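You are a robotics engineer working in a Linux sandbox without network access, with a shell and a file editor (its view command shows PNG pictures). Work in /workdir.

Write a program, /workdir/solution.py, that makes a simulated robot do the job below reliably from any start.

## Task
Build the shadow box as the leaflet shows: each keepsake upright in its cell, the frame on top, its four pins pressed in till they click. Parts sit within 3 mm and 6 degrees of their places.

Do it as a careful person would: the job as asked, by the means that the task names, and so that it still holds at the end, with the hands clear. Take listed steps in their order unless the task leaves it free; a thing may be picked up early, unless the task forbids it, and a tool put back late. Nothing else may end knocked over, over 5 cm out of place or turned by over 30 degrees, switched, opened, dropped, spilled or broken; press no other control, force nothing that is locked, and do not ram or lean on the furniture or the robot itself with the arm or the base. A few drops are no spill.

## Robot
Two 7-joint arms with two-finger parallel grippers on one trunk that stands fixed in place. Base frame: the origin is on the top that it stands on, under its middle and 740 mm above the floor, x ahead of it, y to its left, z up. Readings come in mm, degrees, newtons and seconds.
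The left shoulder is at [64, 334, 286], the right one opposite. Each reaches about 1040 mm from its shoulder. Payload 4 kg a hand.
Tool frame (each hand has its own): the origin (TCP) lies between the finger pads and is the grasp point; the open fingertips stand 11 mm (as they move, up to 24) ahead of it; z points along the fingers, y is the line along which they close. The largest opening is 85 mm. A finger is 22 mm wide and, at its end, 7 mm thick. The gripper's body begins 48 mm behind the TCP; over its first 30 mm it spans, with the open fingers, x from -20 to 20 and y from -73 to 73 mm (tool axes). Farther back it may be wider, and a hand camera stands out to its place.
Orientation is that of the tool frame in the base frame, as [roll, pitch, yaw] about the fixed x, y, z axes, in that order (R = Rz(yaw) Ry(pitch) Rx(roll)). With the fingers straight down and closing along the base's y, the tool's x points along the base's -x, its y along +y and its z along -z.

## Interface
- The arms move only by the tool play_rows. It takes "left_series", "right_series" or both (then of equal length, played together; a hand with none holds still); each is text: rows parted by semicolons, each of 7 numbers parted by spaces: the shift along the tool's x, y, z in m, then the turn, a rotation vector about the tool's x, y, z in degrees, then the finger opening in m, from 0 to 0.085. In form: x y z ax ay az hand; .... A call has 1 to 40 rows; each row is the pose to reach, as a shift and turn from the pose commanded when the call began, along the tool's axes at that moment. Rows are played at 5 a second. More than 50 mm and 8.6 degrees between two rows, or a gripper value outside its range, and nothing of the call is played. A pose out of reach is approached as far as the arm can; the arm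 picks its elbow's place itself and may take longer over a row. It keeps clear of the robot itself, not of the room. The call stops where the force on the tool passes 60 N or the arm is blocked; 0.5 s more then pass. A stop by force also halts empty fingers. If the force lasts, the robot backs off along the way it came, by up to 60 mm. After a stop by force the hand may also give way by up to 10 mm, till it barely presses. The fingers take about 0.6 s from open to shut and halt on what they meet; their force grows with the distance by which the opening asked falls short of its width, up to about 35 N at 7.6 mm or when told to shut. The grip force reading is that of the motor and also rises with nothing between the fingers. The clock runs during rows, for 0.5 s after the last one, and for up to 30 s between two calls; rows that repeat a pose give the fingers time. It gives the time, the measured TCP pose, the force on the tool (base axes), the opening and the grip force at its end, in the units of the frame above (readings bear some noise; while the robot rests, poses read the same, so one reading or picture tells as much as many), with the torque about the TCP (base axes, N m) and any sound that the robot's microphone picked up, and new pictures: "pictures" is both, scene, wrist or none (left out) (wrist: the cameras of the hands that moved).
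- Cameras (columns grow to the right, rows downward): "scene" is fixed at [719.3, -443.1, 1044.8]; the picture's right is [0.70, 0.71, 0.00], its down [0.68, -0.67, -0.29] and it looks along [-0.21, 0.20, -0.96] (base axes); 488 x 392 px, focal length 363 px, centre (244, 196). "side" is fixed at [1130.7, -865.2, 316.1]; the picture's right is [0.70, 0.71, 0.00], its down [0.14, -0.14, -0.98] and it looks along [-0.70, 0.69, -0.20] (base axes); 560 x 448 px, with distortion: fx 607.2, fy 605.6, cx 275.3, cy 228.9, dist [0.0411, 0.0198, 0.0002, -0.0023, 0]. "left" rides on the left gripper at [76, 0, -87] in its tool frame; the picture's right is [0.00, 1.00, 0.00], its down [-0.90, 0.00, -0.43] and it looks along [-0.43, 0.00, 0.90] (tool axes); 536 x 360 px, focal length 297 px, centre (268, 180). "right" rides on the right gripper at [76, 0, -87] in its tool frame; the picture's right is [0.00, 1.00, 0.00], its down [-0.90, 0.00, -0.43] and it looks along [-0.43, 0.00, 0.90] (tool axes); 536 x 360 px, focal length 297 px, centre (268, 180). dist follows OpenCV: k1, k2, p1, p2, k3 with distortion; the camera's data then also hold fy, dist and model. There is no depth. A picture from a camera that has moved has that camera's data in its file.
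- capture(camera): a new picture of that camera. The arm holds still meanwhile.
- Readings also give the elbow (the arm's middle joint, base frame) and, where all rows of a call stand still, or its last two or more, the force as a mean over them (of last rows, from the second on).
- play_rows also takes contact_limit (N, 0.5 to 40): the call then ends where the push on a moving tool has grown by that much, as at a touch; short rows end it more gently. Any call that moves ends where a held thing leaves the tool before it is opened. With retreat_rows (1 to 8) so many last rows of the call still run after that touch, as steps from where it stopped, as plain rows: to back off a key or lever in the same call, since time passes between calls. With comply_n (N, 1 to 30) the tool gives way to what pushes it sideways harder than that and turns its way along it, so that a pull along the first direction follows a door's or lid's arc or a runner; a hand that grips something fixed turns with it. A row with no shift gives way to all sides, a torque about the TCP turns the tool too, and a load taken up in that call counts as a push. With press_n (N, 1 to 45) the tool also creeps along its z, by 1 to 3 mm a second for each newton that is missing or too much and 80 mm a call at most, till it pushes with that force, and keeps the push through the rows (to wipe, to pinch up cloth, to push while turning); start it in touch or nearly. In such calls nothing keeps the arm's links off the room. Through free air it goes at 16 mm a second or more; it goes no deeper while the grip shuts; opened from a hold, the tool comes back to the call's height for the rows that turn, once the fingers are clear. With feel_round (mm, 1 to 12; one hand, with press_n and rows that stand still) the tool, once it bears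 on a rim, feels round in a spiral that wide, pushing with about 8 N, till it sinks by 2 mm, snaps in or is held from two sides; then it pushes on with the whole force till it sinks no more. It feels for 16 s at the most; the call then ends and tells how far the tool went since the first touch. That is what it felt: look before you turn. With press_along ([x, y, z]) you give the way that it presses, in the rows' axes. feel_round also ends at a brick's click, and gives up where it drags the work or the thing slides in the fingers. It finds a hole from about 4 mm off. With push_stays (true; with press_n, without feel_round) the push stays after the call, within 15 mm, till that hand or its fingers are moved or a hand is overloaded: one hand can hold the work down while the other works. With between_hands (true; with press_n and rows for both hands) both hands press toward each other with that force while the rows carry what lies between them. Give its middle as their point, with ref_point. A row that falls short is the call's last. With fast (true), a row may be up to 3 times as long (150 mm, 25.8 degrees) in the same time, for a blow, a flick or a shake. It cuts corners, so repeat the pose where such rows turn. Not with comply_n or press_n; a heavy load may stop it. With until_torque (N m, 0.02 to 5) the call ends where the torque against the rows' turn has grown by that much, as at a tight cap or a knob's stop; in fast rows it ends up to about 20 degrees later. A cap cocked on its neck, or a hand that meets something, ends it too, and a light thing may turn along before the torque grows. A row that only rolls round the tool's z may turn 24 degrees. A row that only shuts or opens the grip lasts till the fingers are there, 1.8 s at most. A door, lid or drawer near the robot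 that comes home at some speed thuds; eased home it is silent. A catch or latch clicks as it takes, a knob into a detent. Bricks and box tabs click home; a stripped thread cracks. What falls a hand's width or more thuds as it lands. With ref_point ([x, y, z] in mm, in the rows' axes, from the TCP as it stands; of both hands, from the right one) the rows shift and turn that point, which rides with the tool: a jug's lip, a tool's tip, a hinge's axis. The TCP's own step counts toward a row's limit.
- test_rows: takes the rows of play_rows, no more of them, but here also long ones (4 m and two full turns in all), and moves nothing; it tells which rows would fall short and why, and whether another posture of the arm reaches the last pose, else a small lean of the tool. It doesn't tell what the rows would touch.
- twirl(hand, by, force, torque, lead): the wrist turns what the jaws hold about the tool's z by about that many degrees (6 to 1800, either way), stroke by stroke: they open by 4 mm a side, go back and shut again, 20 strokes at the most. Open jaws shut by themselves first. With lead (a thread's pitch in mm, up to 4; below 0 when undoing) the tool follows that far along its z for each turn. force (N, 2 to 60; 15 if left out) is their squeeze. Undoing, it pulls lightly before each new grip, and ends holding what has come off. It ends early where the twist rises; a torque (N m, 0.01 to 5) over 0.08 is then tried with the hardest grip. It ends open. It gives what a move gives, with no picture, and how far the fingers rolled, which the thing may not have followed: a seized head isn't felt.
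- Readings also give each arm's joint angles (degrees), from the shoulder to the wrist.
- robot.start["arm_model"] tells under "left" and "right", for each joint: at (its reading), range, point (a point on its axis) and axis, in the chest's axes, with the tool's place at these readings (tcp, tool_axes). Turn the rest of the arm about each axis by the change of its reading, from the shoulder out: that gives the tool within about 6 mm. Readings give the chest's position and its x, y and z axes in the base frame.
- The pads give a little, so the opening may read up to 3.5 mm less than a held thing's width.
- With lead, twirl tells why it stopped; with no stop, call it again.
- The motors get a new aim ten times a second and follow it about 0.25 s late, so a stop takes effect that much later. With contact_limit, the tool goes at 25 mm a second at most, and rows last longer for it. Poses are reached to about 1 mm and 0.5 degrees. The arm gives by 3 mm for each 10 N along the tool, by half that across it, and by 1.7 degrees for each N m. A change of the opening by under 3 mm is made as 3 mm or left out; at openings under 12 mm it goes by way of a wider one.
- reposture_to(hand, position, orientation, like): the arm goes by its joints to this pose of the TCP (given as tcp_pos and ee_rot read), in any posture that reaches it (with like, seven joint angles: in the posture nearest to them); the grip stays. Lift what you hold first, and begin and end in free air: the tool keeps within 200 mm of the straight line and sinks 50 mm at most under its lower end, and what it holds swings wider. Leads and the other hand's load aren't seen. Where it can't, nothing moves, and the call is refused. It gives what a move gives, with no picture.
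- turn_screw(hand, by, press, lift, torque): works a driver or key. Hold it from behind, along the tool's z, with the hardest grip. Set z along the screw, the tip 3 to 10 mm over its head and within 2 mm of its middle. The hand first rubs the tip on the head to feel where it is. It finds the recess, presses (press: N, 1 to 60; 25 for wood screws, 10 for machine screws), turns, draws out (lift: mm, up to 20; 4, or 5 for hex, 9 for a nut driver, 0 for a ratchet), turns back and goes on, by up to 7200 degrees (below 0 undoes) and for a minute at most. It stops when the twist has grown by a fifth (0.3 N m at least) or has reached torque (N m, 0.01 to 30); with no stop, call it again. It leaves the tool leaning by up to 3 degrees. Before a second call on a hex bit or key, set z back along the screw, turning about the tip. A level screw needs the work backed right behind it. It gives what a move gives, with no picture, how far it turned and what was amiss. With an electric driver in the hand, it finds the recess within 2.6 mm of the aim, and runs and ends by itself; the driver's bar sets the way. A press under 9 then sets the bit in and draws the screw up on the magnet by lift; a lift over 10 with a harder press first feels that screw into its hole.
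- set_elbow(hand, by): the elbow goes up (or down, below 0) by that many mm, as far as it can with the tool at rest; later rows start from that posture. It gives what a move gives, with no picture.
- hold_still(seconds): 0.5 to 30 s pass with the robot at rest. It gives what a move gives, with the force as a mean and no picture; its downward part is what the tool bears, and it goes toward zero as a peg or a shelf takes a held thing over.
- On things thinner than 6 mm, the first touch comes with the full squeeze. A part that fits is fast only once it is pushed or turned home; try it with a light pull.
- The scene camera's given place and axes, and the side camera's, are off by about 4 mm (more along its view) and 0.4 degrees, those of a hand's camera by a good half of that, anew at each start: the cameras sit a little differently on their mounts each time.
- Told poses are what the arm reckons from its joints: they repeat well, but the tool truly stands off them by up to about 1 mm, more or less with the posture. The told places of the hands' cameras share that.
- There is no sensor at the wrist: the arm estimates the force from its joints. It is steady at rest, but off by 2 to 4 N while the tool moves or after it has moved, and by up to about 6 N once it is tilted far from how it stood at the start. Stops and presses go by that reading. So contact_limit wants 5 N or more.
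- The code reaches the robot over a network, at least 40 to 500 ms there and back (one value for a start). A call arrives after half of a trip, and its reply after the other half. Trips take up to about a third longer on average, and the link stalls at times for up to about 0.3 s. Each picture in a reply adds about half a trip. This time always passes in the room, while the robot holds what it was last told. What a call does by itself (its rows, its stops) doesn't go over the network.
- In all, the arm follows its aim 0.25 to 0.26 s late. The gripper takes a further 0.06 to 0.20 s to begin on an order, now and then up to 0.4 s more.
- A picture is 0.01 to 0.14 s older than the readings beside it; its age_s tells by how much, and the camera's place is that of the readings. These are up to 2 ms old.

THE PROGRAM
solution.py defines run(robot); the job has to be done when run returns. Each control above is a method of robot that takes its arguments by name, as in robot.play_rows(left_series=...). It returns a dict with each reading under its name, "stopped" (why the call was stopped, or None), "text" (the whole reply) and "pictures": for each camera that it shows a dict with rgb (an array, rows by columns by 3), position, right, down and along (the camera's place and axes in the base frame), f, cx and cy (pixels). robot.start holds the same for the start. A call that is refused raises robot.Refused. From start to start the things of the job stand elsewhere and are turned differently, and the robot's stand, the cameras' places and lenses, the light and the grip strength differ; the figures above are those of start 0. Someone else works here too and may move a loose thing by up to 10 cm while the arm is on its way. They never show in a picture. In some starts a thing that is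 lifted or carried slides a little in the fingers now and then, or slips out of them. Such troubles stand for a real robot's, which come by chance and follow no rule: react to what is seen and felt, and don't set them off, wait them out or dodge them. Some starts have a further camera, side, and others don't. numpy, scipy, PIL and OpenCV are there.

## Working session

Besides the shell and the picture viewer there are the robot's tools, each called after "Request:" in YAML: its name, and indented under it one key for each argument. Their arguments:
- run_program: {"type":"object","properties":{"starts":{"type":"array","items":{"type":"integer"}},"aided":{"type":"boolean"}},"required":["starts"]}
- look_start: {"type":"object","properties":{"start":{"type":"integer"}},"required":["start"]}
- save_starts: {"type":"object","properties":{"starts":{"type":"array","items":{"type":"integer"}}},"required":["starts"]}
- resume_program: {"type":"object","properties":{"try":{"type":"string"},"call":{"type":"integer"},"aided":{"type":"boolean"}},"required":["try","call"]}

Start 0 reads:
time: 0.0
left_tcp_pos: [375.6, -22.6, 256.4]
left_ee_rot: [-180.0, 0.0, 180.0]
left_force: [0.0, 0.0, 0.0]
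left_moment: [0.0, 0.0, 0.0]
left_grip_width: 85.3
left_grip_force: 0.1
left_joint angles: [43.3, 25.0, -7.0, 84.1, 3.2, 71.1, 129.3]
left_elbow: [192.9, 212.0, 667.1]
right_tcp_pos: [423.7, -434.8, 299.8]
right_ee_rot: [180.0, 0.0, -180.0]
right_force: [0.0, 0.0, 0.0]
right_moment: [0.0, 0.0, 0.0]
right_grip_width: 85.3
right_grip_force: 0.0
right_joint angles: [41.7, 25.4, 84.3, 97.7, -25.6, 80.6, -133.5]
right_elbow: [206.1, -215.0, 663.1]
chest position: [0.1, 0.0, 286.0]
chest axes: [[1.0, -0.0002, 0.0], [0.0002, 1.0, 0.0], [0.0, 0.0, 1.0]]
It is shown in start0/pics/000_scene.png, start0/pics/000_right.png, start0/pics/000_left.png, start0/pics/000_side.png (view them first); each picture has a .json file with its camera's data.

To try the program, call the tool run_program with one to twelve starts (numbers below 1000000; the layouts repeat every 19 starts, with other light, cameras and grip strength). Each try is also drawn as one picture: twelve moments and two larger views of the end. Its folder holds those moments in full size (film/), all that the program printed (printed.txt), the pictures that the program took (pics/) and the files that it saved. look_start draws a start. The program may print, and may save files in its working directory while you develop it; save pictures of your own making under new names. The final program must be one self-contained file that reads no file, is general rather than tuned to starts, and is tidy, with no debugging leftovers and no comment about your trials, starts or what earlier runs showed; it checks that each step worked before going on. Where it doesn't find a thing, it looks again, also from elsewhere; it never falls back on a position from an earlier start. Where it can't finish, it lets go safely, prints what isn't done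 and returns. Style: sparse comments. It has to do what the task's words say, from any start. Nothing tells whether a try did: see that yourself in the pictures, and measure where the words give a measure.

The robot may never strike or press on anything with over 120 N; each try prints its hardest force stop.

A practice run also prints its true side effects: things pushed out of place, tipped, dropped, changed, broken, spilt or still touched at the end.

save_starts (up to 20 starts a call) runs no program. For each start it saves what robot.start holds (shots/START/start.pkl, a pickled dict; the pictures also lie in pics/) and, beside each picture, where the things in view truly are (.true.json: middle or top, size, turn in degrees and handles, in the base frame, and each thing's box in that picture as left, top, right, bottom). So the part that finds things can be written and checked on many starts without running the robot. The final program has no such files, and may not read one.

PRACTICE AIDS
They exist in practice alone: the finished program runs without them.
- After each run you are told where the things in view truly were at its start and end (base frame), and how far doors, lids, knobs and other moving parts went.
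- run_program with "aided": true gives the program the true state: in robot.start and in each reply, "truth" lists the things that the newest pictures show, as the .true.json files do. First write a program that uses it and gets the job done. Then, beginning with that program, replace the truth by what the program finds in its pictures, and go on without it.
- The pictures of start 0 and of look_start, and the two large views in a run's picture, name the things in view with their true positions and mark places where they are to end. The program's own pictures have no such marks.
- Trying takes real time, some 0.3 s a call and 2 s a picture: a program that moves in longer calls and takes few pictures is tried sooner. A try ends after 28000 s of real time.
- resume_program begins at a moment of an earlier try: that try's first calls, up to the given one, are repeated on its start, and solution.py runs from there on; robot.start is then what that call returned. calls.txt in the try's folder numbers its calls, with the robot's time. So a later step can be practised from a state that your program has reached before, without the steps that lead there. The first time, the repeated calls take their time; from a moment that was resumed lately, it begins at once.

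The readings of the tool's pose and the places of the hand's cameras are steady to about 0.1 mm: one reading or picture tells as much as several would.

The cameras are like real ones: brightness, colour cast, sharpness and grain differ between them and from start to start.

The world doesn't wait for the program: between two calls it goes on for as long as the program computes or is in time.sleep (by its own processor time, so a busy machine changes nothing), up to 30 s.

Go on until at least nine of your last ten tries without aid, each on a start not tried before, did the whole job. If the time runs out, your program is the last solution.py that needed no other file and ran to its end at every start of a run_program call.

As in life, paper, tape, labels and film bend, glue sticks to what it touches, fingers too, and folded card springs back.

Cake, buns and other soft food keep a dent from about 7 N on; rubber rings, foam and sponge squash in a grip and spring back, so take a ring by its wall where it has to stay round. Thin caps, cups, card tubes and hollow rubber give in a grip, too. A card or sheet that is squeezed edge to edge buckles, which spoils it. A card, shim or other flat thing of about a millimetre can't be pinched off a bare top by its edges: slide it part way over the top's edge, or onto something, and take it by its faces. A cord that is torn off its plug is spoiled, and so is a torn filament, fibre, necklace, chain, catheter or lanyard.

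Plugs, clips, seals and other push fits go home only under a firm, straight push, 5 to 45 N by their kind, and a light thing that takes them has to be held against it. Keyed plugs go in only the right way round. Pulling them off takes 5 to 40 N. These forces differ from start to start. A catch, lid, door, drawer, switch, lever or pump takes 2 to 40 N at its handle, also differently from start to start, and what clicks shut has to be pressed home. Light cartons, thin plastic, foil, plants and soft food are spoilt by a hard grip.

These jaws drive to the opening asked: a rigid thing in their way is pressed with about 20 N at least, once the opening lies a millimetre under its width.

```bash
cd /workdir; ls -laR . | head -50; cat start0/pics/*.json
```

```text
.:
total 16
drwxr-xr-x  4 agent agent 4096 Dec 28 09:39 .
drwxr-xr-x 22 root  root  4096 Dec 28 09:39 ..
drwxr-xr-x  2 agent agent 4096 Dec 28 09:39 pics
drwxr-xr-x  3 agent agent 4096 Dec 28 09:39 start0

./pics:
total 8
drwxr-xr-x 2 agent agent 4096 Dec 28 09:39 .
drwxr-xr-x 4 agent agent 4096 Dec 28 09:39 ..

./start0:
total 12
drwxr-xr-x 3 agent agent 4096 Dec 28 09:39 .
drwxr-xr-x 4 agent agent 4096 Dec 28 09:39 ..
drwxr-xr-x 2 agent agent 4096 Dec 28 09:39 pics

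./start0/pics:
total 1244
drwxr-xr-x 2 agent agent   4096 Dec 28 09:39 .
drwxr-xr-x 3 agent agent   4096 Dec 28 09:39 ..
-rw-r--r-- 1 agent agent    189 Jan  1  1970 000_left.json
-rw-r--r-- 1 agent agent 285349 Jan  1  1970 000_left.png
-rw-r--r-- 1 agent agent    192 Jan  1  1970 000_right.json
-rw-r--r-- 1 agent agent 255410 Jan  1  1970 000_right.png
-rw-r--r-- 1 agent agent    196 Jan  1  1970 000_scene.json
-rw-r--r-- 1 agent agent 325449 Jan  1  1970 000_scene.png
-rw-r--r-- 1 agent agent    273 Jan  1  1970 000_side.json
-rw-r--r-- 1 agent agent 373202 Jan  1  1970 000_side.png
{"position": [300.2, -22.4, 343.8], "right": [0.0013, 1.0, 0.0006], "down": [0.9024, -0.0014, 0.4309], "along": [0.4309, 0.0, -0.9024], "f": 297.2, "cx": 268.0, "cy": 180.0, "age_s": 0.031}{"position": [348.5, -434.8, 386.9], "right": [0.001, 1.0, 0.0007], "down": [0.9029, -0.0012, 0.4299], "along": [0.4299, 0.0002, -0.9029], "f": 297.2, "cx": 268.0, "cy": 180.0, "age_s": 0.051}{"position": [719.3, -443.1, 1044.8], "right": [0.7013, 0.7129, 0.0], "down": [0.6823, -0.6711, -0.2899], "along": [-0.2067, 0.2033, -0.9571], "f": 362.9, "cx": 244.0, "cy": 196.0, "age_s": 0.053}{"position": [1130.7, -865.2, 316.1], "right": [0.7013, 0.7129, 0.0], "down": [0.1444, -0.142, -0.9793], "along": [-0.6981, 0.6868, -0.2025], "f": 607.2, "cx": 275.3, "cy": 228.9, "fy": 605.6, "dist": [0.0411, 0.0198, 0.0002, -0.0023, 0], "model": "radial", "age_s": 0.032}
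```

View /workdir/start0/pics/000_scene.png

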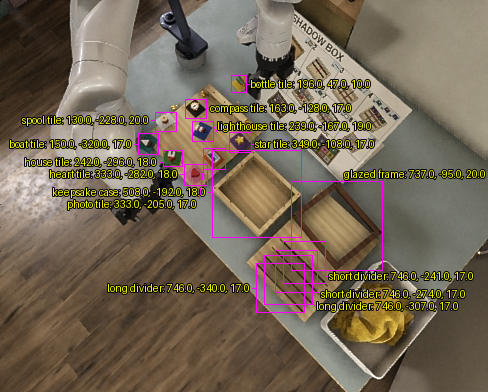

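View /workdir/start0/pics/000_right.png

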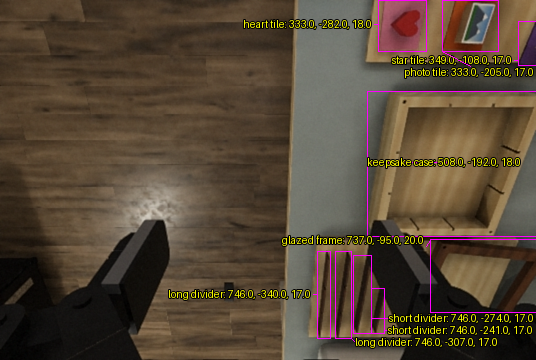

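View /workdir/start0/pics/000_left.png

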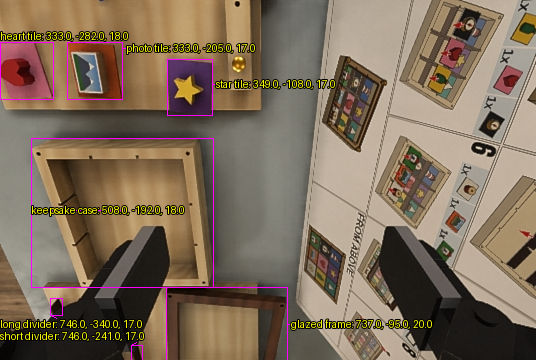

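View /workdir/start0/pics/000_side.png

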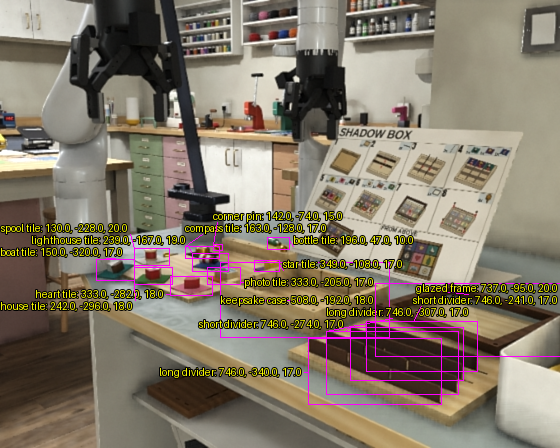

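Request:
save_starts:
  starts: [0,1,2,3,4,5,6,7,8,9,10,11,12,13,14,15,16,17,18]

```text
shots/0: start.pkl, pics/000_scene.true.json, pics/000_right.true.json, pics/000_left.true.json, pics/000_side.true.json
shots/1: start.pkl, pics/000_scene.true.json, pics/000_right.true.json, pics/000_left.true.json, pics/000_side.true.json
shots/2: start.pkl, pics/000_scene.true.json, pics/000_right.true.json, pics/000_left.true.json, pics/000_side.true.json
shots/3: start.pkl, pics/000_scene.true.json, pics/000_right.true.json, pics/000_left.true.json, pics/000_side.true.json
shots/4: start.pkl, pics/000_scene.true.json, pics/000_right.true.json, pics/000_left.true.json, pics/000_side.true.json
shots/5: start.pkl, pics/000_scene.true.json, pics/000_right.true.json, pics/000_left.true.json, pics/000_side.true.json
shots/6: start.pkl, pics/000_scene.true.json, pics/000_right.true.json, pics/000_left.true.json, pics/000_side.true.json
shots/7: start.pkl, pics/000_scene.true.json, pics/000_right.true.json, pics/000_left.true.json, pics/000_side.true.json
shots/8: start.pkl, pics/000_scene.true.json, pics/000_right.true.json, pics/000_left.true.json, pics/000_side.true.json
shots/9: start.pkl, pics/000_scene.true.json, pics/000_right.true.json, pics/000_left.true.json, pics/000_side.true.json
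shots/10: start.pkl, pics/000_scene.true.json, pics/000_right.true.json, pics/000_left.true.json, pics/000_side.true.json
shots/11: start.pkl, pics/000_scene.true.json, pics/000_right.true.json, pics/000_left.true.json, pics/000_side.true.json
shots/12: start.pkl, pics/000_scene.true.json, pics/000_right.true.json, pics/000_left.true.json, pics/000_side.true.json
shots/13: start.pkl, pics/000_scene.true.json, pics/000_right.true.json, pics/000_left.true.json, pics/000_side.true.json
shots/14: start.pkl, pics/000_scene.true.json, pics/000_right.true.json, pics/000_left.true.json, pics/000_side.true.json
shots/15: start.pkl, pics/000_scene.true.json, pics/000_right.true.json, pics/000_left.true.json, pics/000_side.true.json
shots/16: start.pkl, pics/000_scene.true.json, pics/000_right.true.json, pics/000_left.true.json, pics/000_side.true.json
shots/17: start.pkl, pics/000_scene.true.json, pics/000_right.true.json, pics/000_left.true.json, pics/000_side.true.json
shots/18: start.pkl, pics/000_scene.true.json, pics/000_right.true.json, pics/000_left.true.json, pics/000_side.true.json
```

```bash
cd /workdir; ls -R shots | head -40; nproc; free -g; python3 -c "import cv2, scipy, numpy, sys; print(cv2.__version__, scipy.__version__, numpy.__version__, sys.version)"; pip list 2>/dev/null
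```

```text
shots:
0
1
10
11
12
13
14
15
16
17
18
2
3
4
5
6
7
8
9

shots/0:
pics
start.pkl

shots/0/pics:
000_left.json
000_left.png
000_left.true.json
000_right.json
000_right.png
000_right.true.json
000_scene.json
000_scene.png
000_scene.true.json
000_side.json
000_side.png
000_side.true.json

shots/1:
2
               total        used        free      shared  buff/cache   available
Mem:               3           0           3           0           0           3
Swap:              0           0           0
4.12.0 1.16.1 2.3.5 3.13.15 (main, Aug  5 2026, 12:25:43) [GCC 15.3.0]
```

```bash
cd /workdir; cat shots/0/pics/000_scene.true.json; echo; cat shots/0/pics/000_left.true.json; echo; python3 -c "
import pickle
s=pickle.load(open('shots/0/start.pkl','rb'))
for k,v in s.items():
    if k=='pictures':
        for c,p in v.items(): print(c,{a:(b if a!='rgb' else b.shape) for a,b in p.items()})
    else: print(k,':',v)
"
```

```text
{"time_s": 0.0, "things": [{"name": "keepsake case", "centre": [508.0, -192.0, 18.0], "size": [198.0, 174.0, 36.0], "yaw": 0.0, "tilt": 0, "foot_top_z": [0.0, 36.0], "box": [212, 150, 301, 237]}, {"name": "lighthouse tile", "centre": [239.0, -167.0, 19.0], "size": [54.0, 46.0, 22.0], "yaw": -72.0, "tilt": 0, "foot_top_z": [8.0, 30.0], "box": [192, 121, 213, 141]}, {"name": "star tile", "centre": [349.0, -108.0, 17.0], "size": [54.0, 46.0, 18.0], "yaw": -5.0, "tilt": 0, "foot_top_z": [8.0, 26.0], "box": [229, 132, 251, 152]}, {"name": "boat tile", "centre": [150.0, -320.0, 17.0], "size": [54.0, 46.0, 19.0], "yaw": 105.0, "tilt": 15, "foot_top_z": [0.0, 34.0], "box": [138, 133, 158, 154]}, {"name": "compass tile", "centre": [163.0, -128.0, 17.0], "size": [54.0, 46.0, 17.0], "yaw": -1.0, "tilt": 0, "foot_top_z": [8.0, 25.0], "box": [185, 99,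 206, 118]}, {"name": "heart tile", "centre": [333.0, -282.0, 18.0], "size": [54.0, 46.0, 19.0], "yaw": 2.0, "tilt": 0, "foot_top_z": [8.0, 27.0], "box": [184, 164, 207, 185]}, {"name": "bottle tile", "centre": [196.0, 47.0, 10.0], "size": [54.0, 46.0, 21.0], "yaw": -98.0, "tilt": 0, "foot_top_z": [0.0, 21.0], "box": [231, 75, 246, 92]}, {"name": "house tile", "centre": [242.0, -296.0, 18.0], "size": [54.0, 46.0, 20.0], "yaw": -141.0, "tilt": 0, "foot_top_z": [8.0, 28.0], "box": [163, 150, 182, 166]}, {"name": "photo tile", "centre": [333.0, -205.0, 17.0], "size": [54.0, 46.0, 18.0], "yaw": -3.0, "tilt": 0, "foot_top_z": [8.0, 26.0], "box": [203, 148, 225, 169]}, {"name": "spool tile", "centre": [130.0, -228.0, 20.0], "size": [54.0, 46.0, 24.0], "yaw": -99.0, "tilt": 0, "foot_top_z": [8.0, 32.0], "box": [155, 112, 176, 131]}, {"name": "long divider", "centre": [746.0, -340.0, 17.0], "size": [181.0, 3.0, 26.0], "yaw": 0.0, "tilt": 0, "foot_top_z": [4.0, 30.0], "box": [256, 263, 304, 312]}, {"name": "short divider", "centre": [746.0, -274.0, 17.0], "size": [157.0, 3.0, 26.0], "yaw": 0.0, "tilt": 180, "foot_top_z": [4.0, 30.0], "box": [275, 250, 317, 292]}, {"name": "long divider", "centre": [746.0, -307.0, 17.0], "size": [181.0, 3.0, 26.0], "yaw": 0.0, "tilt": 0, "foot_top_z": [4.0, 30.0], "box": [264, 255, 312, 304]}, {"name": "short divider", "centre": [746.0, -241.0, 17.0], "size": [157.0, 3.0, 26.0], "yaw": 0.0, "tilt": 180, "foot_top_z": [4.0, 30.0], "box": [283, 241, 325, 283]}, {"name": "glazed frame", "centre": [737.0, -95.0, 20.0], "size": [198.0, 174.0, 15.0], "yaw": -7.0, "tilt": 0, "foot_top_z": [12.0, 27.0], "box": [291, 181, 382, 270]}, {"name": "corner pin", "centre": [142.0, -74.0, 15.0], "size": [13.0, 13.0, 31.0], "yaw": 168.0, "tilt": 90, "foot_top_z": [8.0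, 21.0]}]}
{"time_s": 0.0, "things": [{"name": "keepsake case", "centre": [508.0, -192.0, 18.0], "size": [198.0, 174.0, 36.0], "yaw": 0.0, "tilt": 0, "foot_top_z": [0.0, 36.0], "box": [31, 138, 213, 287]}, {"name": "lighthouse tile", "centre": [239.0, -167.0, 19.0], "size": [54.0, 46.0, 22.0], "yaw": -72.0, "tilt": 0, "foot_top_z": [8.0, 30.0]}, {"name": "star tile", "centre": [349.0, -108.0, 17.0], "size": [54.0, 46.0, 18.0], "yaw": -5.0, "tilt": 0, "foot_top_z": [8.0, 26.0], "box": [167, 59, 212, 115]}, {"name": "boat tile", "centre": [150.0, -320.0, 17.0], "size": [54.0, 46.0, 19.0], "yaw": 105.0, "tilt": 15, "foot_top_z": [0.0, 34.0]}, {"name": "compass tile", "centre": [163.0, -128.0, 17.0], "size": [54.0, 46.0, 17.0], "yaw": -1.0, "tilt": 0, "foot_top_z": [8.0, 25.0]}, {"name": "heart tile", "centre": [333.0, -282.0, 18.0], "size": [54.0, 46.0, 19.0], "yaw": 2.0, "tilt": 0, "foot_top_z": [8.0, 27.0], "box": [0, 42, 53, 99]}, {"name": "bottle tile", "centre": [196.0, 47.0, 10.0], "size": [54.0, 46.0, 21.0], "yaw": -98.0, "tilt": 0, "foot_top_z": [0.0, 21.0]}, {"name": "house tile", "centre": [242.0, -296.0, 18.0], "size": [54.0, 46.0, 20.0], "yaw": -141.0, "tilt": 0, "foot_top_z": [8.0, 28.0]}, {"name": "photo tile", "centre": [333.0, -205.0, 17.0], "size": [54.0, 46.0, 18.0], "yaw": -3.0, "tilt": 0, "foot_top_z": [8.0, 26.0], "box": [67, 42, 122, 99]}, {"name": "spool tile", "centre": [130.0, -228.0, 20.0], "size": [54.0, 46.0, 24.0], "yaw": -99.0, "tilt": 0, "foot_top_z": [8.0, 32.0]}, {"name": "long divider", "centre": [746.0, -340.0, 17.0], "size": [181.0, 3.0, 26.0], "yaw": 0.0, "tilt": 0, "foot_top_z": [4.0, 30.0], "box": [50, 298, 62, 315]}, {"name": "short divider", "centre": [746.0, -274.0, 17.0], "size": [157.0, 3.0, 26.0], "yaw": 0.0, "tilt": 180, "foot_top_z":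 [4.0, 30.0]}, {"name": "long divider", "centre": [746.0, -307.0, 17.0], "size": [181.0, 3.0, 26.0], "yaw": 0.0, "tilt": 0, "foot_top_z": [4.0, 30.0]}, {"name": "short divider", "centre": [746.0, -241.0, 17.0], "size": [157.0, 3.0, 26.0], "yaw": 0.0, "tilt": 180, "foot_top_z": [4.0, 30.0], "box": [131, 345, 142, 360]}, {"name": "glazed frame", "centre": [737.0, -95.0, 20.0], "size": [198.0, 174.0, 15.0], "yaw": -7.0, "tilt": 0, "foot_top_z": [12.0, 27.0], "box": [166, 287, 287, 360]}, {"name": "corner pin", "centre": [142.0, -74.0, 15.0], "size": [13.0, 13.0, 31.0], "yaw": 168.0, "tilt": 90, "foot_top_z": [8.0, 21.0]}]}
stopped : None
text : time: 0.0
left_tcp_pos: [375.6, -22.6, 256.4]
left_ee_rot: [-180.0, 0.0, 180.0]
left_force: [0.0, 0.0, 0.0]
left_moment: [0.0, 0.0, 0.0]
left_grip_width: 85.3
left_grip_force: 0.1
left_joint angles: [43.3, 25.0, -7.0, 84.1, 3.2, 71.1, 129.3]
left_elbow: [192.9, 212.0, 667.1]
right_tcp_pos: [423.7, -434.8, 299.8]
right_ee_rot: [180.0, 0.0, -180.0]
right_force: [0.0, 0.0, 0.0]
right_moment: [0.0, 0.0, 0.0]
right_grip_width: 85.3
right_grip_force: 0.0
right_joint angles: [41.7, 25.4, 84.3, 97.7, -25.6, 80.6, -133.5]
right_elbow: [206.1, -215.0, 663.1]
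chest position: [0.1, 0.0, 286.0]
chest axes: [[1.0, -0.0002, 0.0], [0.0002, 1.0, 0.0], [0.0, 0.0, 1.0]]
time : 0.0
left_tcp_pos : [375.6, -22.6, 256.4]
left_ee_rot : [-180.0, 0.0, 180.0]
left_force : [0.0, 0.0, 0.0]
left_moment : [0.0, 0.0, 0.0]
left_grip_width : 85.3
left_grip_force : 0.1
left_joint angles : [43.3, 25.0, -7.0, 84.1, 3.2, 71.1, 129.3]
left_elbow : [192.9, 212.0, 667.1]
right_tcp_pos : [423.7, -434.8, 299.8]
right_ee_rot : [180.0, 0.0, -180.0]
right_force : [0.0, 0.0, 0.0]
right_moment : [0.0, 0.0, 0.0]
right_grip_width : 85.3
right_grip_force : 0.0
right_joint angles : [41.7, 25.4, 84.3, 97.7, -25.6, 80.6, -133.5]
right_elbow : [206.1, -215.0, 663.1]
chest position : [0.1, 0.0, 286.0]
chest axes : [[1.0, -0.0002, 0.0], [0.0002, 1.0, 0.0], [0.0, 0.0, 1.0]]
scene {'position': array([ 719.3, -443.1, 1044.8]), 'right': array([0.7013, 0.7129, 0.    ]), 'down': array([ 0.6823, -0.6711, -0.2899]), 'along': array([-0.2067,  0.2033, -0.9571]), 'f': 362.9, 'cx': 244.0, 'cy': 196.0, 'age_s': 0.053, 'rgb': (392, 488, 3)}
right {'position': array([ 348.5, -434.8,  386.9]), 'right': array([1.e-03, 1.e+00, 7.e-04]), 'down': array([ 0.9029, -0.0012,  0.4299]), 'along': array([ 4.299e-01,  2.000e-04, -9.029e-01]), 'f': 297.2, 'cx': 268.0, 'cy': 180.0, 'age_s': 0.051, 'rgb': (360, 536, 3)}
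left {'position': array([300.2, -22.4, 343.8]), 'right': array([1.3e-03, 1.0e+00, 6.0e-04]), 'down': array([ 0.9024, -0.0014,  0.4309]), 'along': array([ 0.4309,  0.    , -0.9024]), 'f': 297.2, 'cx': 268.0, 'cy': 180.0, 'age_s': 0.031, 'rgb': (360, 536, 3)}
side {'position': array([1130.7, -865.2,  316.1]), 'right': array([0.7013, 0.7129, 0.    ]), 'down': array([ 0.1444, -0.142 , -0.9793]), 'along': array([-0.6981,  0.6868, -0.2025]), 'f': 607.2, 'cx': 275.3, 'cy': 228.9, 'fy': 605.6, 'dist': array([ 0.0411,  0.0198,  0.0002, -0.0023,  0.    ]), 'model': 'radial', 'age_s': 0.032, 'rgb': (448, 560, 3)}
arm_model : {'left': {'at': [43.34, 25.03, -7.05, 84.09, 3.16, 71.07, 129.26], 'range': [[-175.0, 175.0], [-126.0, 126.0], [-175.0, 175.0], [2.0, 145.0], [-175.0, 175.0], [-117.0, 117.0], [-175.0, 175.0]], 'point': [[60.0, 330.0, -128.3], [63.7, 333.9, 0.0], [132.8, 277.5, 190.7], [192.7, 212.3, 381.6], [312.5, 55.5, 314.4], [375.8, -22.3, 280.0], [375.7, -22.4, 112.6]], 'axis': [[0.0, 0.0, -1.0], [0.6863, 0.7273, 0.0], [0.3077, -0.2903, 0.9061], [0.762, 0.6455, -0.0519], [0.5984, -0.7326, -0.3243], [0.7745, 0.6326, 0.0002], [0.0003, 0.0, -1.0]], 'slides': [False, False, False, False, False, False, False], 'tcp': [375.7, -22.4, -29.5], 'tool_axes': [[-1.0, 0.0003, -0.0003], [0.0003, 1.0, 0.0], [0.0003, 0.0, -1.0]]}, 'right': {'at': [41.72, 25.37, 84.33, 97.73, -25.58, 80.61, -133.51], 'range': [[-175.0, 175.0], [-126.0, 126.0], [-175.0, 175.0], [2.0, 145.0], [-175.0, 175.0], [-117.0, 117.0], [-175.0, 175.0]], 'point': [[60.0, -330.0, -128.3], [63.6, -334.0, 0.0], [135.1, -278.8, 190.1], [206.2, -214.5, 377.5], [351.7, -359.4, 340.7], [423.7, -435.0, 323.4], [423.8, -434.9, 156.0]], 'axis': [[0.0, 0.0, 1.0], [-0.6655, 0.7464, 0.0], [-0.3198, -0.2851, -0.9036], [0.6054, 0.6721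, -0.4263], [-0.6793, 0.7155, 0.1634], [0.7252, 0.6886, -0.0003], [0.0004, 0.0, 1.0]], 'slides': [False, False, False, False, False, False, False], 'tcp': [423.7, -434.9, 13.9], 'tool_axes': [[-1.0, -0.0001, 0.0004], [-0.0001, 1.0, 0.0], [-0.0004, 0.0, -1.0]]}}
```

```bash
cd /workdir; mkdir -p v; python3 -c "
import cv2,numpy as np
ims=[cv2.imread(f'shots/{i}/pics/000_scene.png') for i in range(19)]
print([i.shape for i in ims])
for k in range(0,19,6):
    g=[cv2.resize(i,(610,490),interpolation=cv2.INTER_CUBIC) for i in ims[k:k+6]]
    while len(g)<6: g.append(np.zeros_like(g[0]))
    cv2.imwrite(f'v/scene{k}.png',np.vstack([np.hstack(g[:3]),np.hstack(g[3:])]))
"
```

```text
[(392, 488, 3), (392, 488, 3), (392, 488, 3), (392, 488, 3), (392, 488, 3), (392, 488, 3), (392, 488, 3), (392, 488, 3), (392, 488, 3), (392, 488, 3), (392, 488, 3), (392, 488, 3), (392, 488, 3), (392, 488, 3), (392, 488, 3), (392, 488, 3), (392, 488, 3), (392, 488, 3), (392, 488, 3)]
```

View /workdir/v/scene0.png

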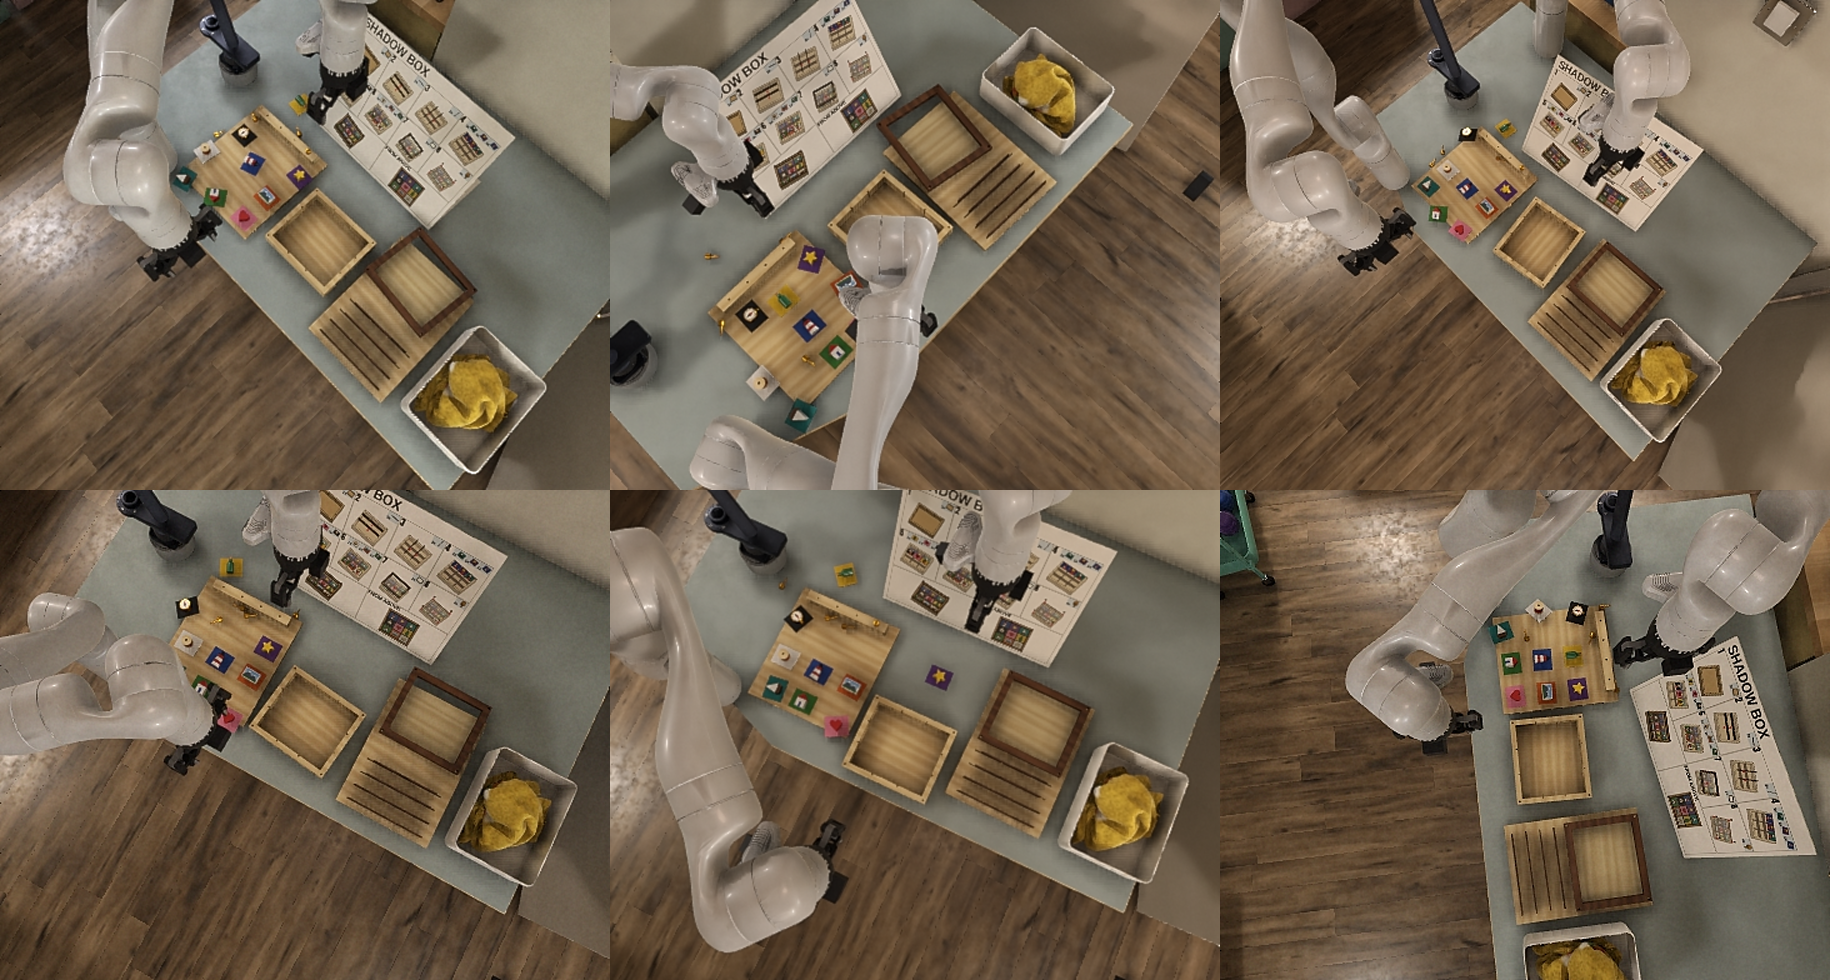

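View /workdir/v/scene6.png

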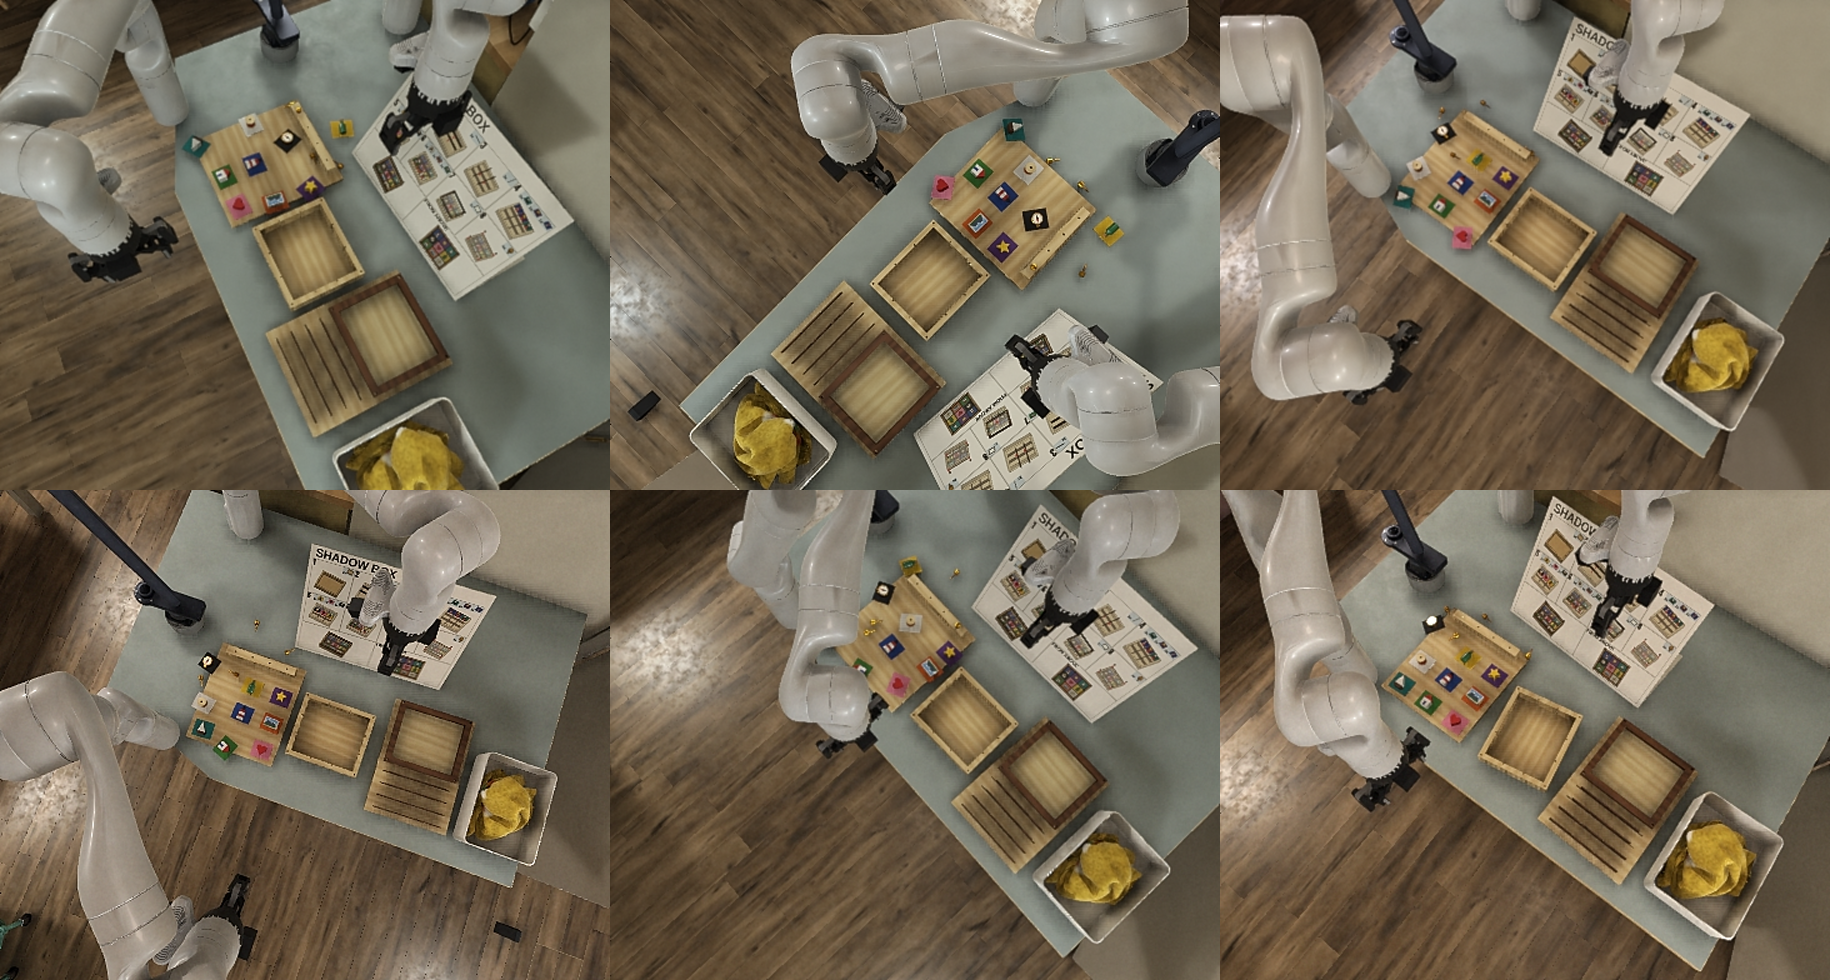

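View /workdir/v/scene12.png

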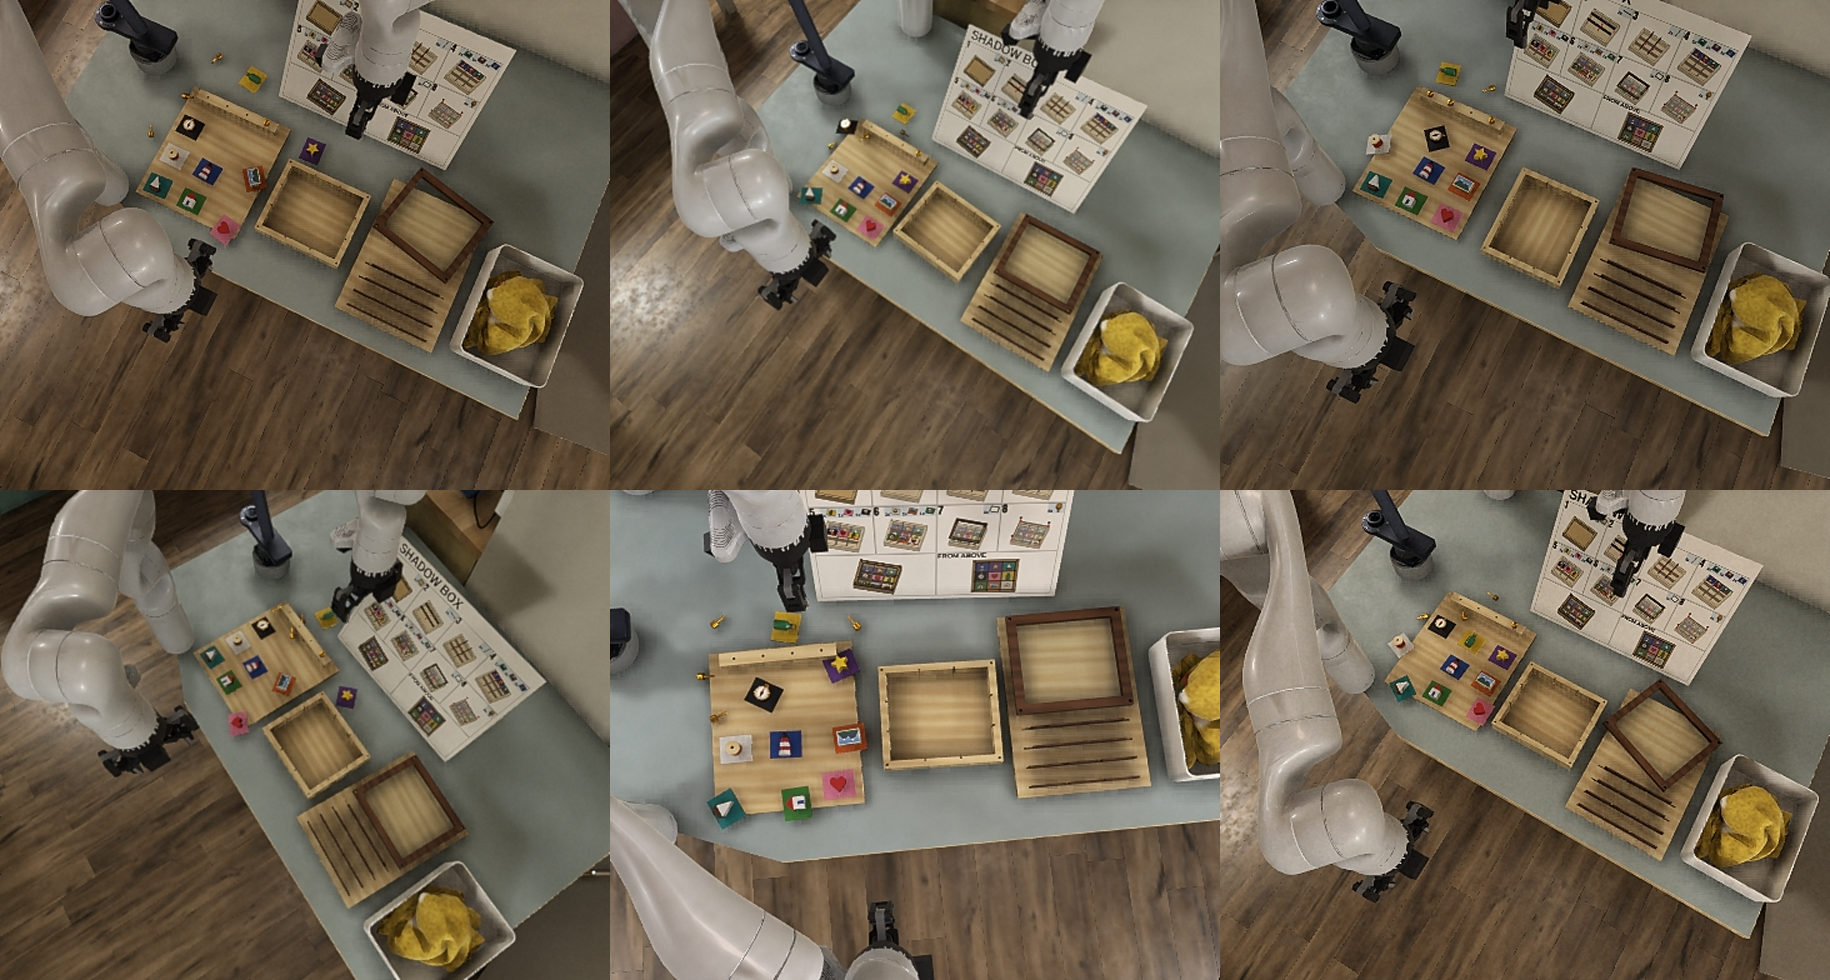

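```bash
cd /workdir; cat > tt.py <<'E'
import json,glob,pickle,sys
for i in range(19):
    seen={}
    for f in glob.glob(f'shots/{i}/pics/*.true.json'):
        for t in json.load(open(f))['things']:
            seen[(t['name'],tuple(t['centre']))]=t
    s=pickle.load(open(f'shots/{i}/start.pkl','rb'))
    print('==',i,'L',s['left_tcp_pos'],s['left_ee_rot'][2],'R',s['right_tcp_pos'],s['right_ee_rot'][2],'chest',s['chest position'],list(s['pictures']))
    o=[]
    for k in sorted(seen):
        t=seen[k]
        o.append(f"{t['name'].replace(' tile','').replace(' divider','').replace('corner ','').replace('keepsake ','').replace('glazed ','')}({t['centre'][0]:.0f},{t['centre'][1]:.0f},{t['centre'][2]:.0f}|{t['yaw']:.0f}"+(f"|t{t['tilt']}" if t['tilt'] else '')+')')
    print(' '.join(o))
E
python3 tt.py
```

```text
== 0 L [375.6, -22.6, 256.4] 180.0 R [423.7, -434.8, 299.8] -180.0 chest [0.1, 0.0, 286.0] ['scene', 'right', 'left', 'side']
boat(150,-320,17|105|t15) bottle(196,47,10|-98) compass(163,-128,17|-1) pin(142,-74,15|168|t90) frame(737,-95,20|-7) heart(333,-282,18|2) house(242,-296,18|-141) case(508,-192,18|0) lighthouse(239,-167,19|-72) long(746,-340,17|0) long(746,-307,17|0) photo(333,-205,17|-3) short(746,-274,17|0|t180) short(746,-241,17|0|t180) spool(130,-228,20|-99) star(349,-108,17|-5)
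== 1 L [376.4, -10.9, 247.1] 180.0 R [407.6, -360.4, 304.5] 179.9 chest [0.1, -0.1, 285.9] ['scene', 'right', 'left', 'side']
boat(161,-321,15|-164|t13) bottle(298,-128,18|-2) compass(231,-104,17|-93) pin(172,-79,15|-133|t90) frame(782,-101,20|-100) heart(383,-282,18|2) house(298,-282,18|1) case(560,-181,18|91) lighthouse(298,-205,19|-3) long(778,-347,17|-3) long(779,-314,17|-3) photo(409,-200,17|167) short(781,-281,17|-3|t180) short(782,-248,17|-3|t180) spool(153,-220,16|-91|t11) star(399,-105,17|-150)
== 2 L [543.3, -1.4, 280.2] 180.0 R [368.0, -460.4, 326.7] -180.0 chest [-0.0, -0.0, 285.8] ['scene', 'right', 'left', 'side']
boat(163,-282,18|3) bottle(181,17,10|-6) compass(116,-83,15|39|t12) pin(112,-220,6|-160|t90) frame(749,-118,20|2) heart(329,-305,18|-169) house(247,-320,18|38|t14) case(515,-172,18|-82) lighthouse(248,-205,19|-3) long(756,-295,17|2) long(758,-328,17|2) photo(333,-205,17|-3) short(754,-229,17|2|t180) short(755,-262,17|2|t180) spool(163,-205,20|0) star(333,-128,17|0)
== 3 L [372.4, -52.7, 255.8] -180.0 R [385.1, -383.3, 308.3] -179.9 chest [-0.0, -0.1, 285.9] ['scene', 'right', 'left', 'side']
boat(163,-282,18|3) bottle(152,10,10|28) compass(113,-130,15|41|t11) pin(193,-129,14|-35|t90) frame(749,-95,20|-1) heart(335,-316,18|1) house(248,-282,18|1) case(497,-237,18|-7) lighthouse(248,-205,19|-3) long(747,-343,17|0) long(747,-310,17|0) photo(333,-205,17|-3) short(747,-277,17|0|t180) short(747,-244,17|0|t180) spool(163,-205,20|0) star(333,-128,17|0)
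== 4 L [543.0, -27.5, 296.1] 180.0 R [486.8, -536.8, 307.9] -180.0 chest [0.2, -0.2, 285.8] ['scene', 'right', 'left', 'side']
boat(177,-282,18|97) bottle(195,38,10|129) compass(147,-110,17|-112) pin(217,-76,15|33|t90) frame(740,-108,20|-1) heart(342,-300,18|28) house(248,-282,18|1) case(494,-288,18|0) lighthouse(248,-205,19|-3) long(736,-318,17|-1) long(736,-285,17|-1) photo(333,-205,17|-3) short(737,-252,17|-1|t180) short(737,-219,17|-1|t180) spool(163,-205,20|0) star(503,-97,9|-178)
== 5 L [373.5, -45.6, 348.9] -180.0 R [440.5, -418.9, 275.8] 180.0 chest [0.2, 0.1, 285.8] ['scene', 'right', 'left', 'side']
boat(165,-299,18|103) bottle(248,-128,18|-2) compass(138,-103,17|-22) pin(182,-238,15|-174|t90) frame(747,-118,20|1) heart(333,-282,18|2) house(248,-282,18|1) case(496,-219,18|-1) lighthouse(248,-205,19|-3) long(750,-295,17|1) long(751,-328,17|1) photo(333,-205,17|-3) short(749,-229,17|1|t180) short(750,-262,17|1|t180) spool(117,-198,19|38|t12) star(333,-128,17|0)
== 6 L [542.8, 16.0, 312.8] 179.9 R [536.0, -482.3, 285.5] 180.0 chest [0.0, 0.0, 286.0] ['scene', 'right', 'left', 'side']
boat(191,-311,18|-146) bottle(297,30,10|70) compass(274,-107,17|112) pin(223,-52,27|-90) frame(785,-121,20|0) heart(383,-282,18|2) house(298,-282,18|1) case(555,-192,18|0) lighthouse(298,-205,19|-3) long(785,-331,17|0) long(785,-298,17|0) photo(409,-203,17|-97) short(785,-265,17|0|t180) short(785,-232,17|0|t180) spool(193,-168,20|180) star(414,-114,17|106)
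== 7 L [542.5, 31.1, 295.1] 180.0 R [500.2, -410.9, 295.5] -179.9 chest [-0.0, 0.0, 285.9] ['scene', 'right', 'left', 'side']
boat(165,-293,16|51|t12) bottle(190,20,10|-96) compass(286,-117,17|-38) pin(154,-88,7|88|t90) frame(795,-107,20|-1) heart(376,-319,17|-148|t14) house(298,-282,18|1) case(548,-195,18|-1) lighthouse(298,-205,19|-3) long(792,-317,17|-1) long(793,-284,17|-1) photo(383,-205,17|-3) short(793,-251,17|-1|t180) short(794,-218,17|-1|t180) spool(213,-205,20|0) star(383,-128,17|0)
== 8 L [542.7, -27.6, 320.9] 180.0 R [459.1, -596.4, 284.3] 179.9 chest [-0.1, 0.1, 285.8] ['scene', 'right', 'left', 'side']
boat(156,-320,17|-69|t14) bottle(248,-128,18|-2) compass(127,-122,17|-111) pin(195,-157,15|-56|t90) frame(733,-120,20|1) heart(340,-316,18|-57) house(248,-282,18|1) case(502,-207,18|0) lighthouse(248,-205,19|-3) long(737,-330,17|1) long(737,-297,17|1) photo(333,-205,17|-3) short(735,-231,17|1|t180) short(736,-264,17|1|t180) spool(137,-237,20|154) star(333,-128,17|0)
== 9 L [542.5, -26.9, 351.8] 179.9 R [431.2, -585.6, 348.1] 180.0 chest [0.1, 0.1, 285.8] ['scene', 'right', 'left', 'side']
boat(163,-282,18|3) bottle(248,-128,18|-2) compass(109,-102,14|163|t10) pin(186,-108,15|176|t90) frame(748,-110,20|2) heart(333,-282,18|2) house(238,-310,18|-111) case(495,-182,18|0) lighthouse(248,-205,19|-3) long(754,-286,17|2) long(755,-319,17|2) photo(333,-205,17|-3) short(752,-221,17|2|t180) short(753,-254,17|2|t180) spool(137,-215,20|173) star(333,-128,17|0)
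== 10 L [543.2, -17.8, 300.6] 180.0 R [447.9, -409.7, 258.7] 180.0 chest [-0.3, 0.0, 285.9] ['scene', 'right', 'left', 'side']
boat(170,-310,17|-41|t13) bottle(166,-25,16|-22|t14) compass(177,-126,17|118) pin(225,-191,15|56|t90) frame(796,-129,20|0) heart(383,-258,18|116) house(292,-307,18|106) case(558,-199,18|2) lighthouse(298,-205,19|-3) long(796,-339,17|0) long(796,-306,17|0) photo(405,-173,17|176) short(796,-273,17|0|t180) short(796,-240,17|0|t180) spool(283,-128,20|-137) star(408,-109,17|2)
== 11 L [543.4, -7.8, 314.4] -180.0 R [414.7, -470.0, 263.1] 180.0 chest [0.1, -0.1, 285.9] ['scene', 'right', 'left', 'side']
boat(163,-282,18|3) bottle(248,-128,18|-2) compass(112,-105,15|57|t11) pin(183,-107,15|-110|t90) frame(748,-129,20|-2) heart(333,-282,18|2) house(248,-282,18|1) case(505,-208,18|100) lighthouse(248,-205,19|-3) long(739,-339,17|-2) long(741,-306,17|-2) photo(333,-205,17|-3) short(742,-273,17|-2|t180) short(744,-240,17|-2|t180) spool(163,-205,20|0) star(333,-128,17|0)
== 12 L [539.9, -60.3, 313.5] -180.0 R [426.9, -459.4, 345.6] 180.0 chest [0.0, -0.2, 285.6] ['scene', 'right', 'left', 'side']
boat(163,-282,18|3) bottle(236,45,10|83) compass(163,-128,17|-1) pin(136,52,7|-110|t90) frame(752,-101,20|-14) heart(345,-307,18|80) house(248,-282,18|1) case(505,-192,18|0) lighthouse(248,-205,19|-3) long(746,-339,17|0) long(746,-306,17|0) photo(351,-174,17|128) short(746,-273,17|0|t180) short(746,-240,17|0|t180) spool(163,-205,20|0) star(439,-56,9|-87)
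== 13 L [544.0, 18.0, 346.6] -179.9 R [393.5, -488.4, 318.1] -180.0 chest [0.0, -0.2, 285.7] ['scene', 'right', 'left', 'side']
boat(155,-295,18|30) bottle(209,47,10|-91) compass(105,-78,14|24|t9) pin(168,-84,15|-102|t90) frame(741,-121,20|3) heart(333,-282,18|2) house(248,-282,18|1) case(497,-186,18|-4) lighthouse(248,-205,19|-3) long(750,-298,17|3) long(752,-331,17|3) photo(333,-205,17|-3) short(747,-232,17|3|t180) short(749,-265,17|3|t180) spool(163,-205,20|0) star(333,-128,17|0)
== 14 L [374.5, 31.2, 277.1] -180.0 R [444.9, -558.2, 348.7] 179.9 chest [0.1, 0.1, 285.8] ['scene', 'right', 'left', 'side']
boat(163,-282,18|3) bottle(170,28,10|102) compass(227,-131,17|-49) pin(173,-52,27|-90) frame(745,-91,20|7) heart(333,-282,18|2) house(248,-282,18|1) case(518,-219,18|90) lighthouse(248,-205,19|-3) long(748,-326,17|0) long(748,-293,17|0) photo(333,-205,17|-3) short(748,-260,17|0|t180) short(748,-227,17|0|t180) spool(118,-198,19|-154|t13) star(333,-128,17|0)
== 15 L [376.7, 2.4, 265.3] 179.9 R [449.8, -466.5, 326.7] -180.0 chest [0.0, 0.0, 285.7] ['scene', 'right', 'left', 'side']
boat(163,-282,18|3) bottle(226,29,10|173) compass(163,-128,17|-1) pin(221,-74,14|-121|t90) frame(749,-105,20|-4) heart(355,-320,17|-25|t14) house(248,-282,18|1) case(505,-192,18|0) lighthouse(248,-205,19|-3) long(735,-314,17|-4) long(737,-281,17|-4) photo(328,-169,17|-53) short(740,-248,17|-4|t180) short(742,-215,17|-4|t180) spool(163,-205,20|0) star(441,-56,9|-45)
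== 16 L [376.2, -4.4, 249.7] -180.0 R [456.4, -529.6, 270.3] -180.0 chest [0.1, 0.1, 285.7] ['scene', 'right', 'left', 'side']
boat(192,-304,18|-64) bottle(310,5,10|-103) compass(266,-115,17|-31) pin(168,-72,9|176|t101) frame(793,-108,20|0) heart(383,-282,18|2) house(310,-307,18|93) case(563,-182,18|-2) lighthouse(298,-205,19|-3) long(792,-318,17|0) long(792,-285,17|0) photo(407,-205,17|-176) short(792,-252,17|0|t180) short(792,-219,17|0|t180) spool(213,-205,20|0) star(402,-76,19|19|t5)
== 17 L [543.6, -2.9, 331.6] 180.0 R [461.8, -594.3, 276.6] 180.0 chest [0.0, -0.1, 285.9] ['scene', 'right', 'left', 'side']
boat(179,-303,18|-32) bottle(252,-119,18|-1) compass(167,-120,17|0) pin(197,-68,14|-136|t90) frame(742,-107,20|-22) heart(363,-261,18|90) house(254,-273,18|2) case(505,-192,18|0) lighthouse(253,-196,19|-2) long(746,-339,17|0) long(746,-306,17|0) photo(338,-195,17|-2) short(746,-273,17|0|t180) short(746,-240,17|0|t180) spool(108,-211,17|157|t9) star(337,-118,17|1)
== 18 L [541.9, -38.0, 294.4] -180.0 R [426.9, -448.2, 261.9] 179.9 chest [-0.0, -0.1, 285.7] ['scene', 'right', 'left', 'side']
boat(178,-317,18|176) bottle(296,-98,18|8) compass(156,-105,17|-71) pin(211,-79,15|-180|t90) frame(740,-136,20|2) heart(333,-282,18|2) house(248,-282,18|1) case(502,-246,18|102) lighthouse(259,-202,19|-108) long(747,-313,17|2) long(748,-346,17|2) photo(337,-168,17|-87) short(744,-247,17|2|t180) short(745,-280,17|2|t180) spool(173,-215,20|112) star(475,-59,9|137)
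```

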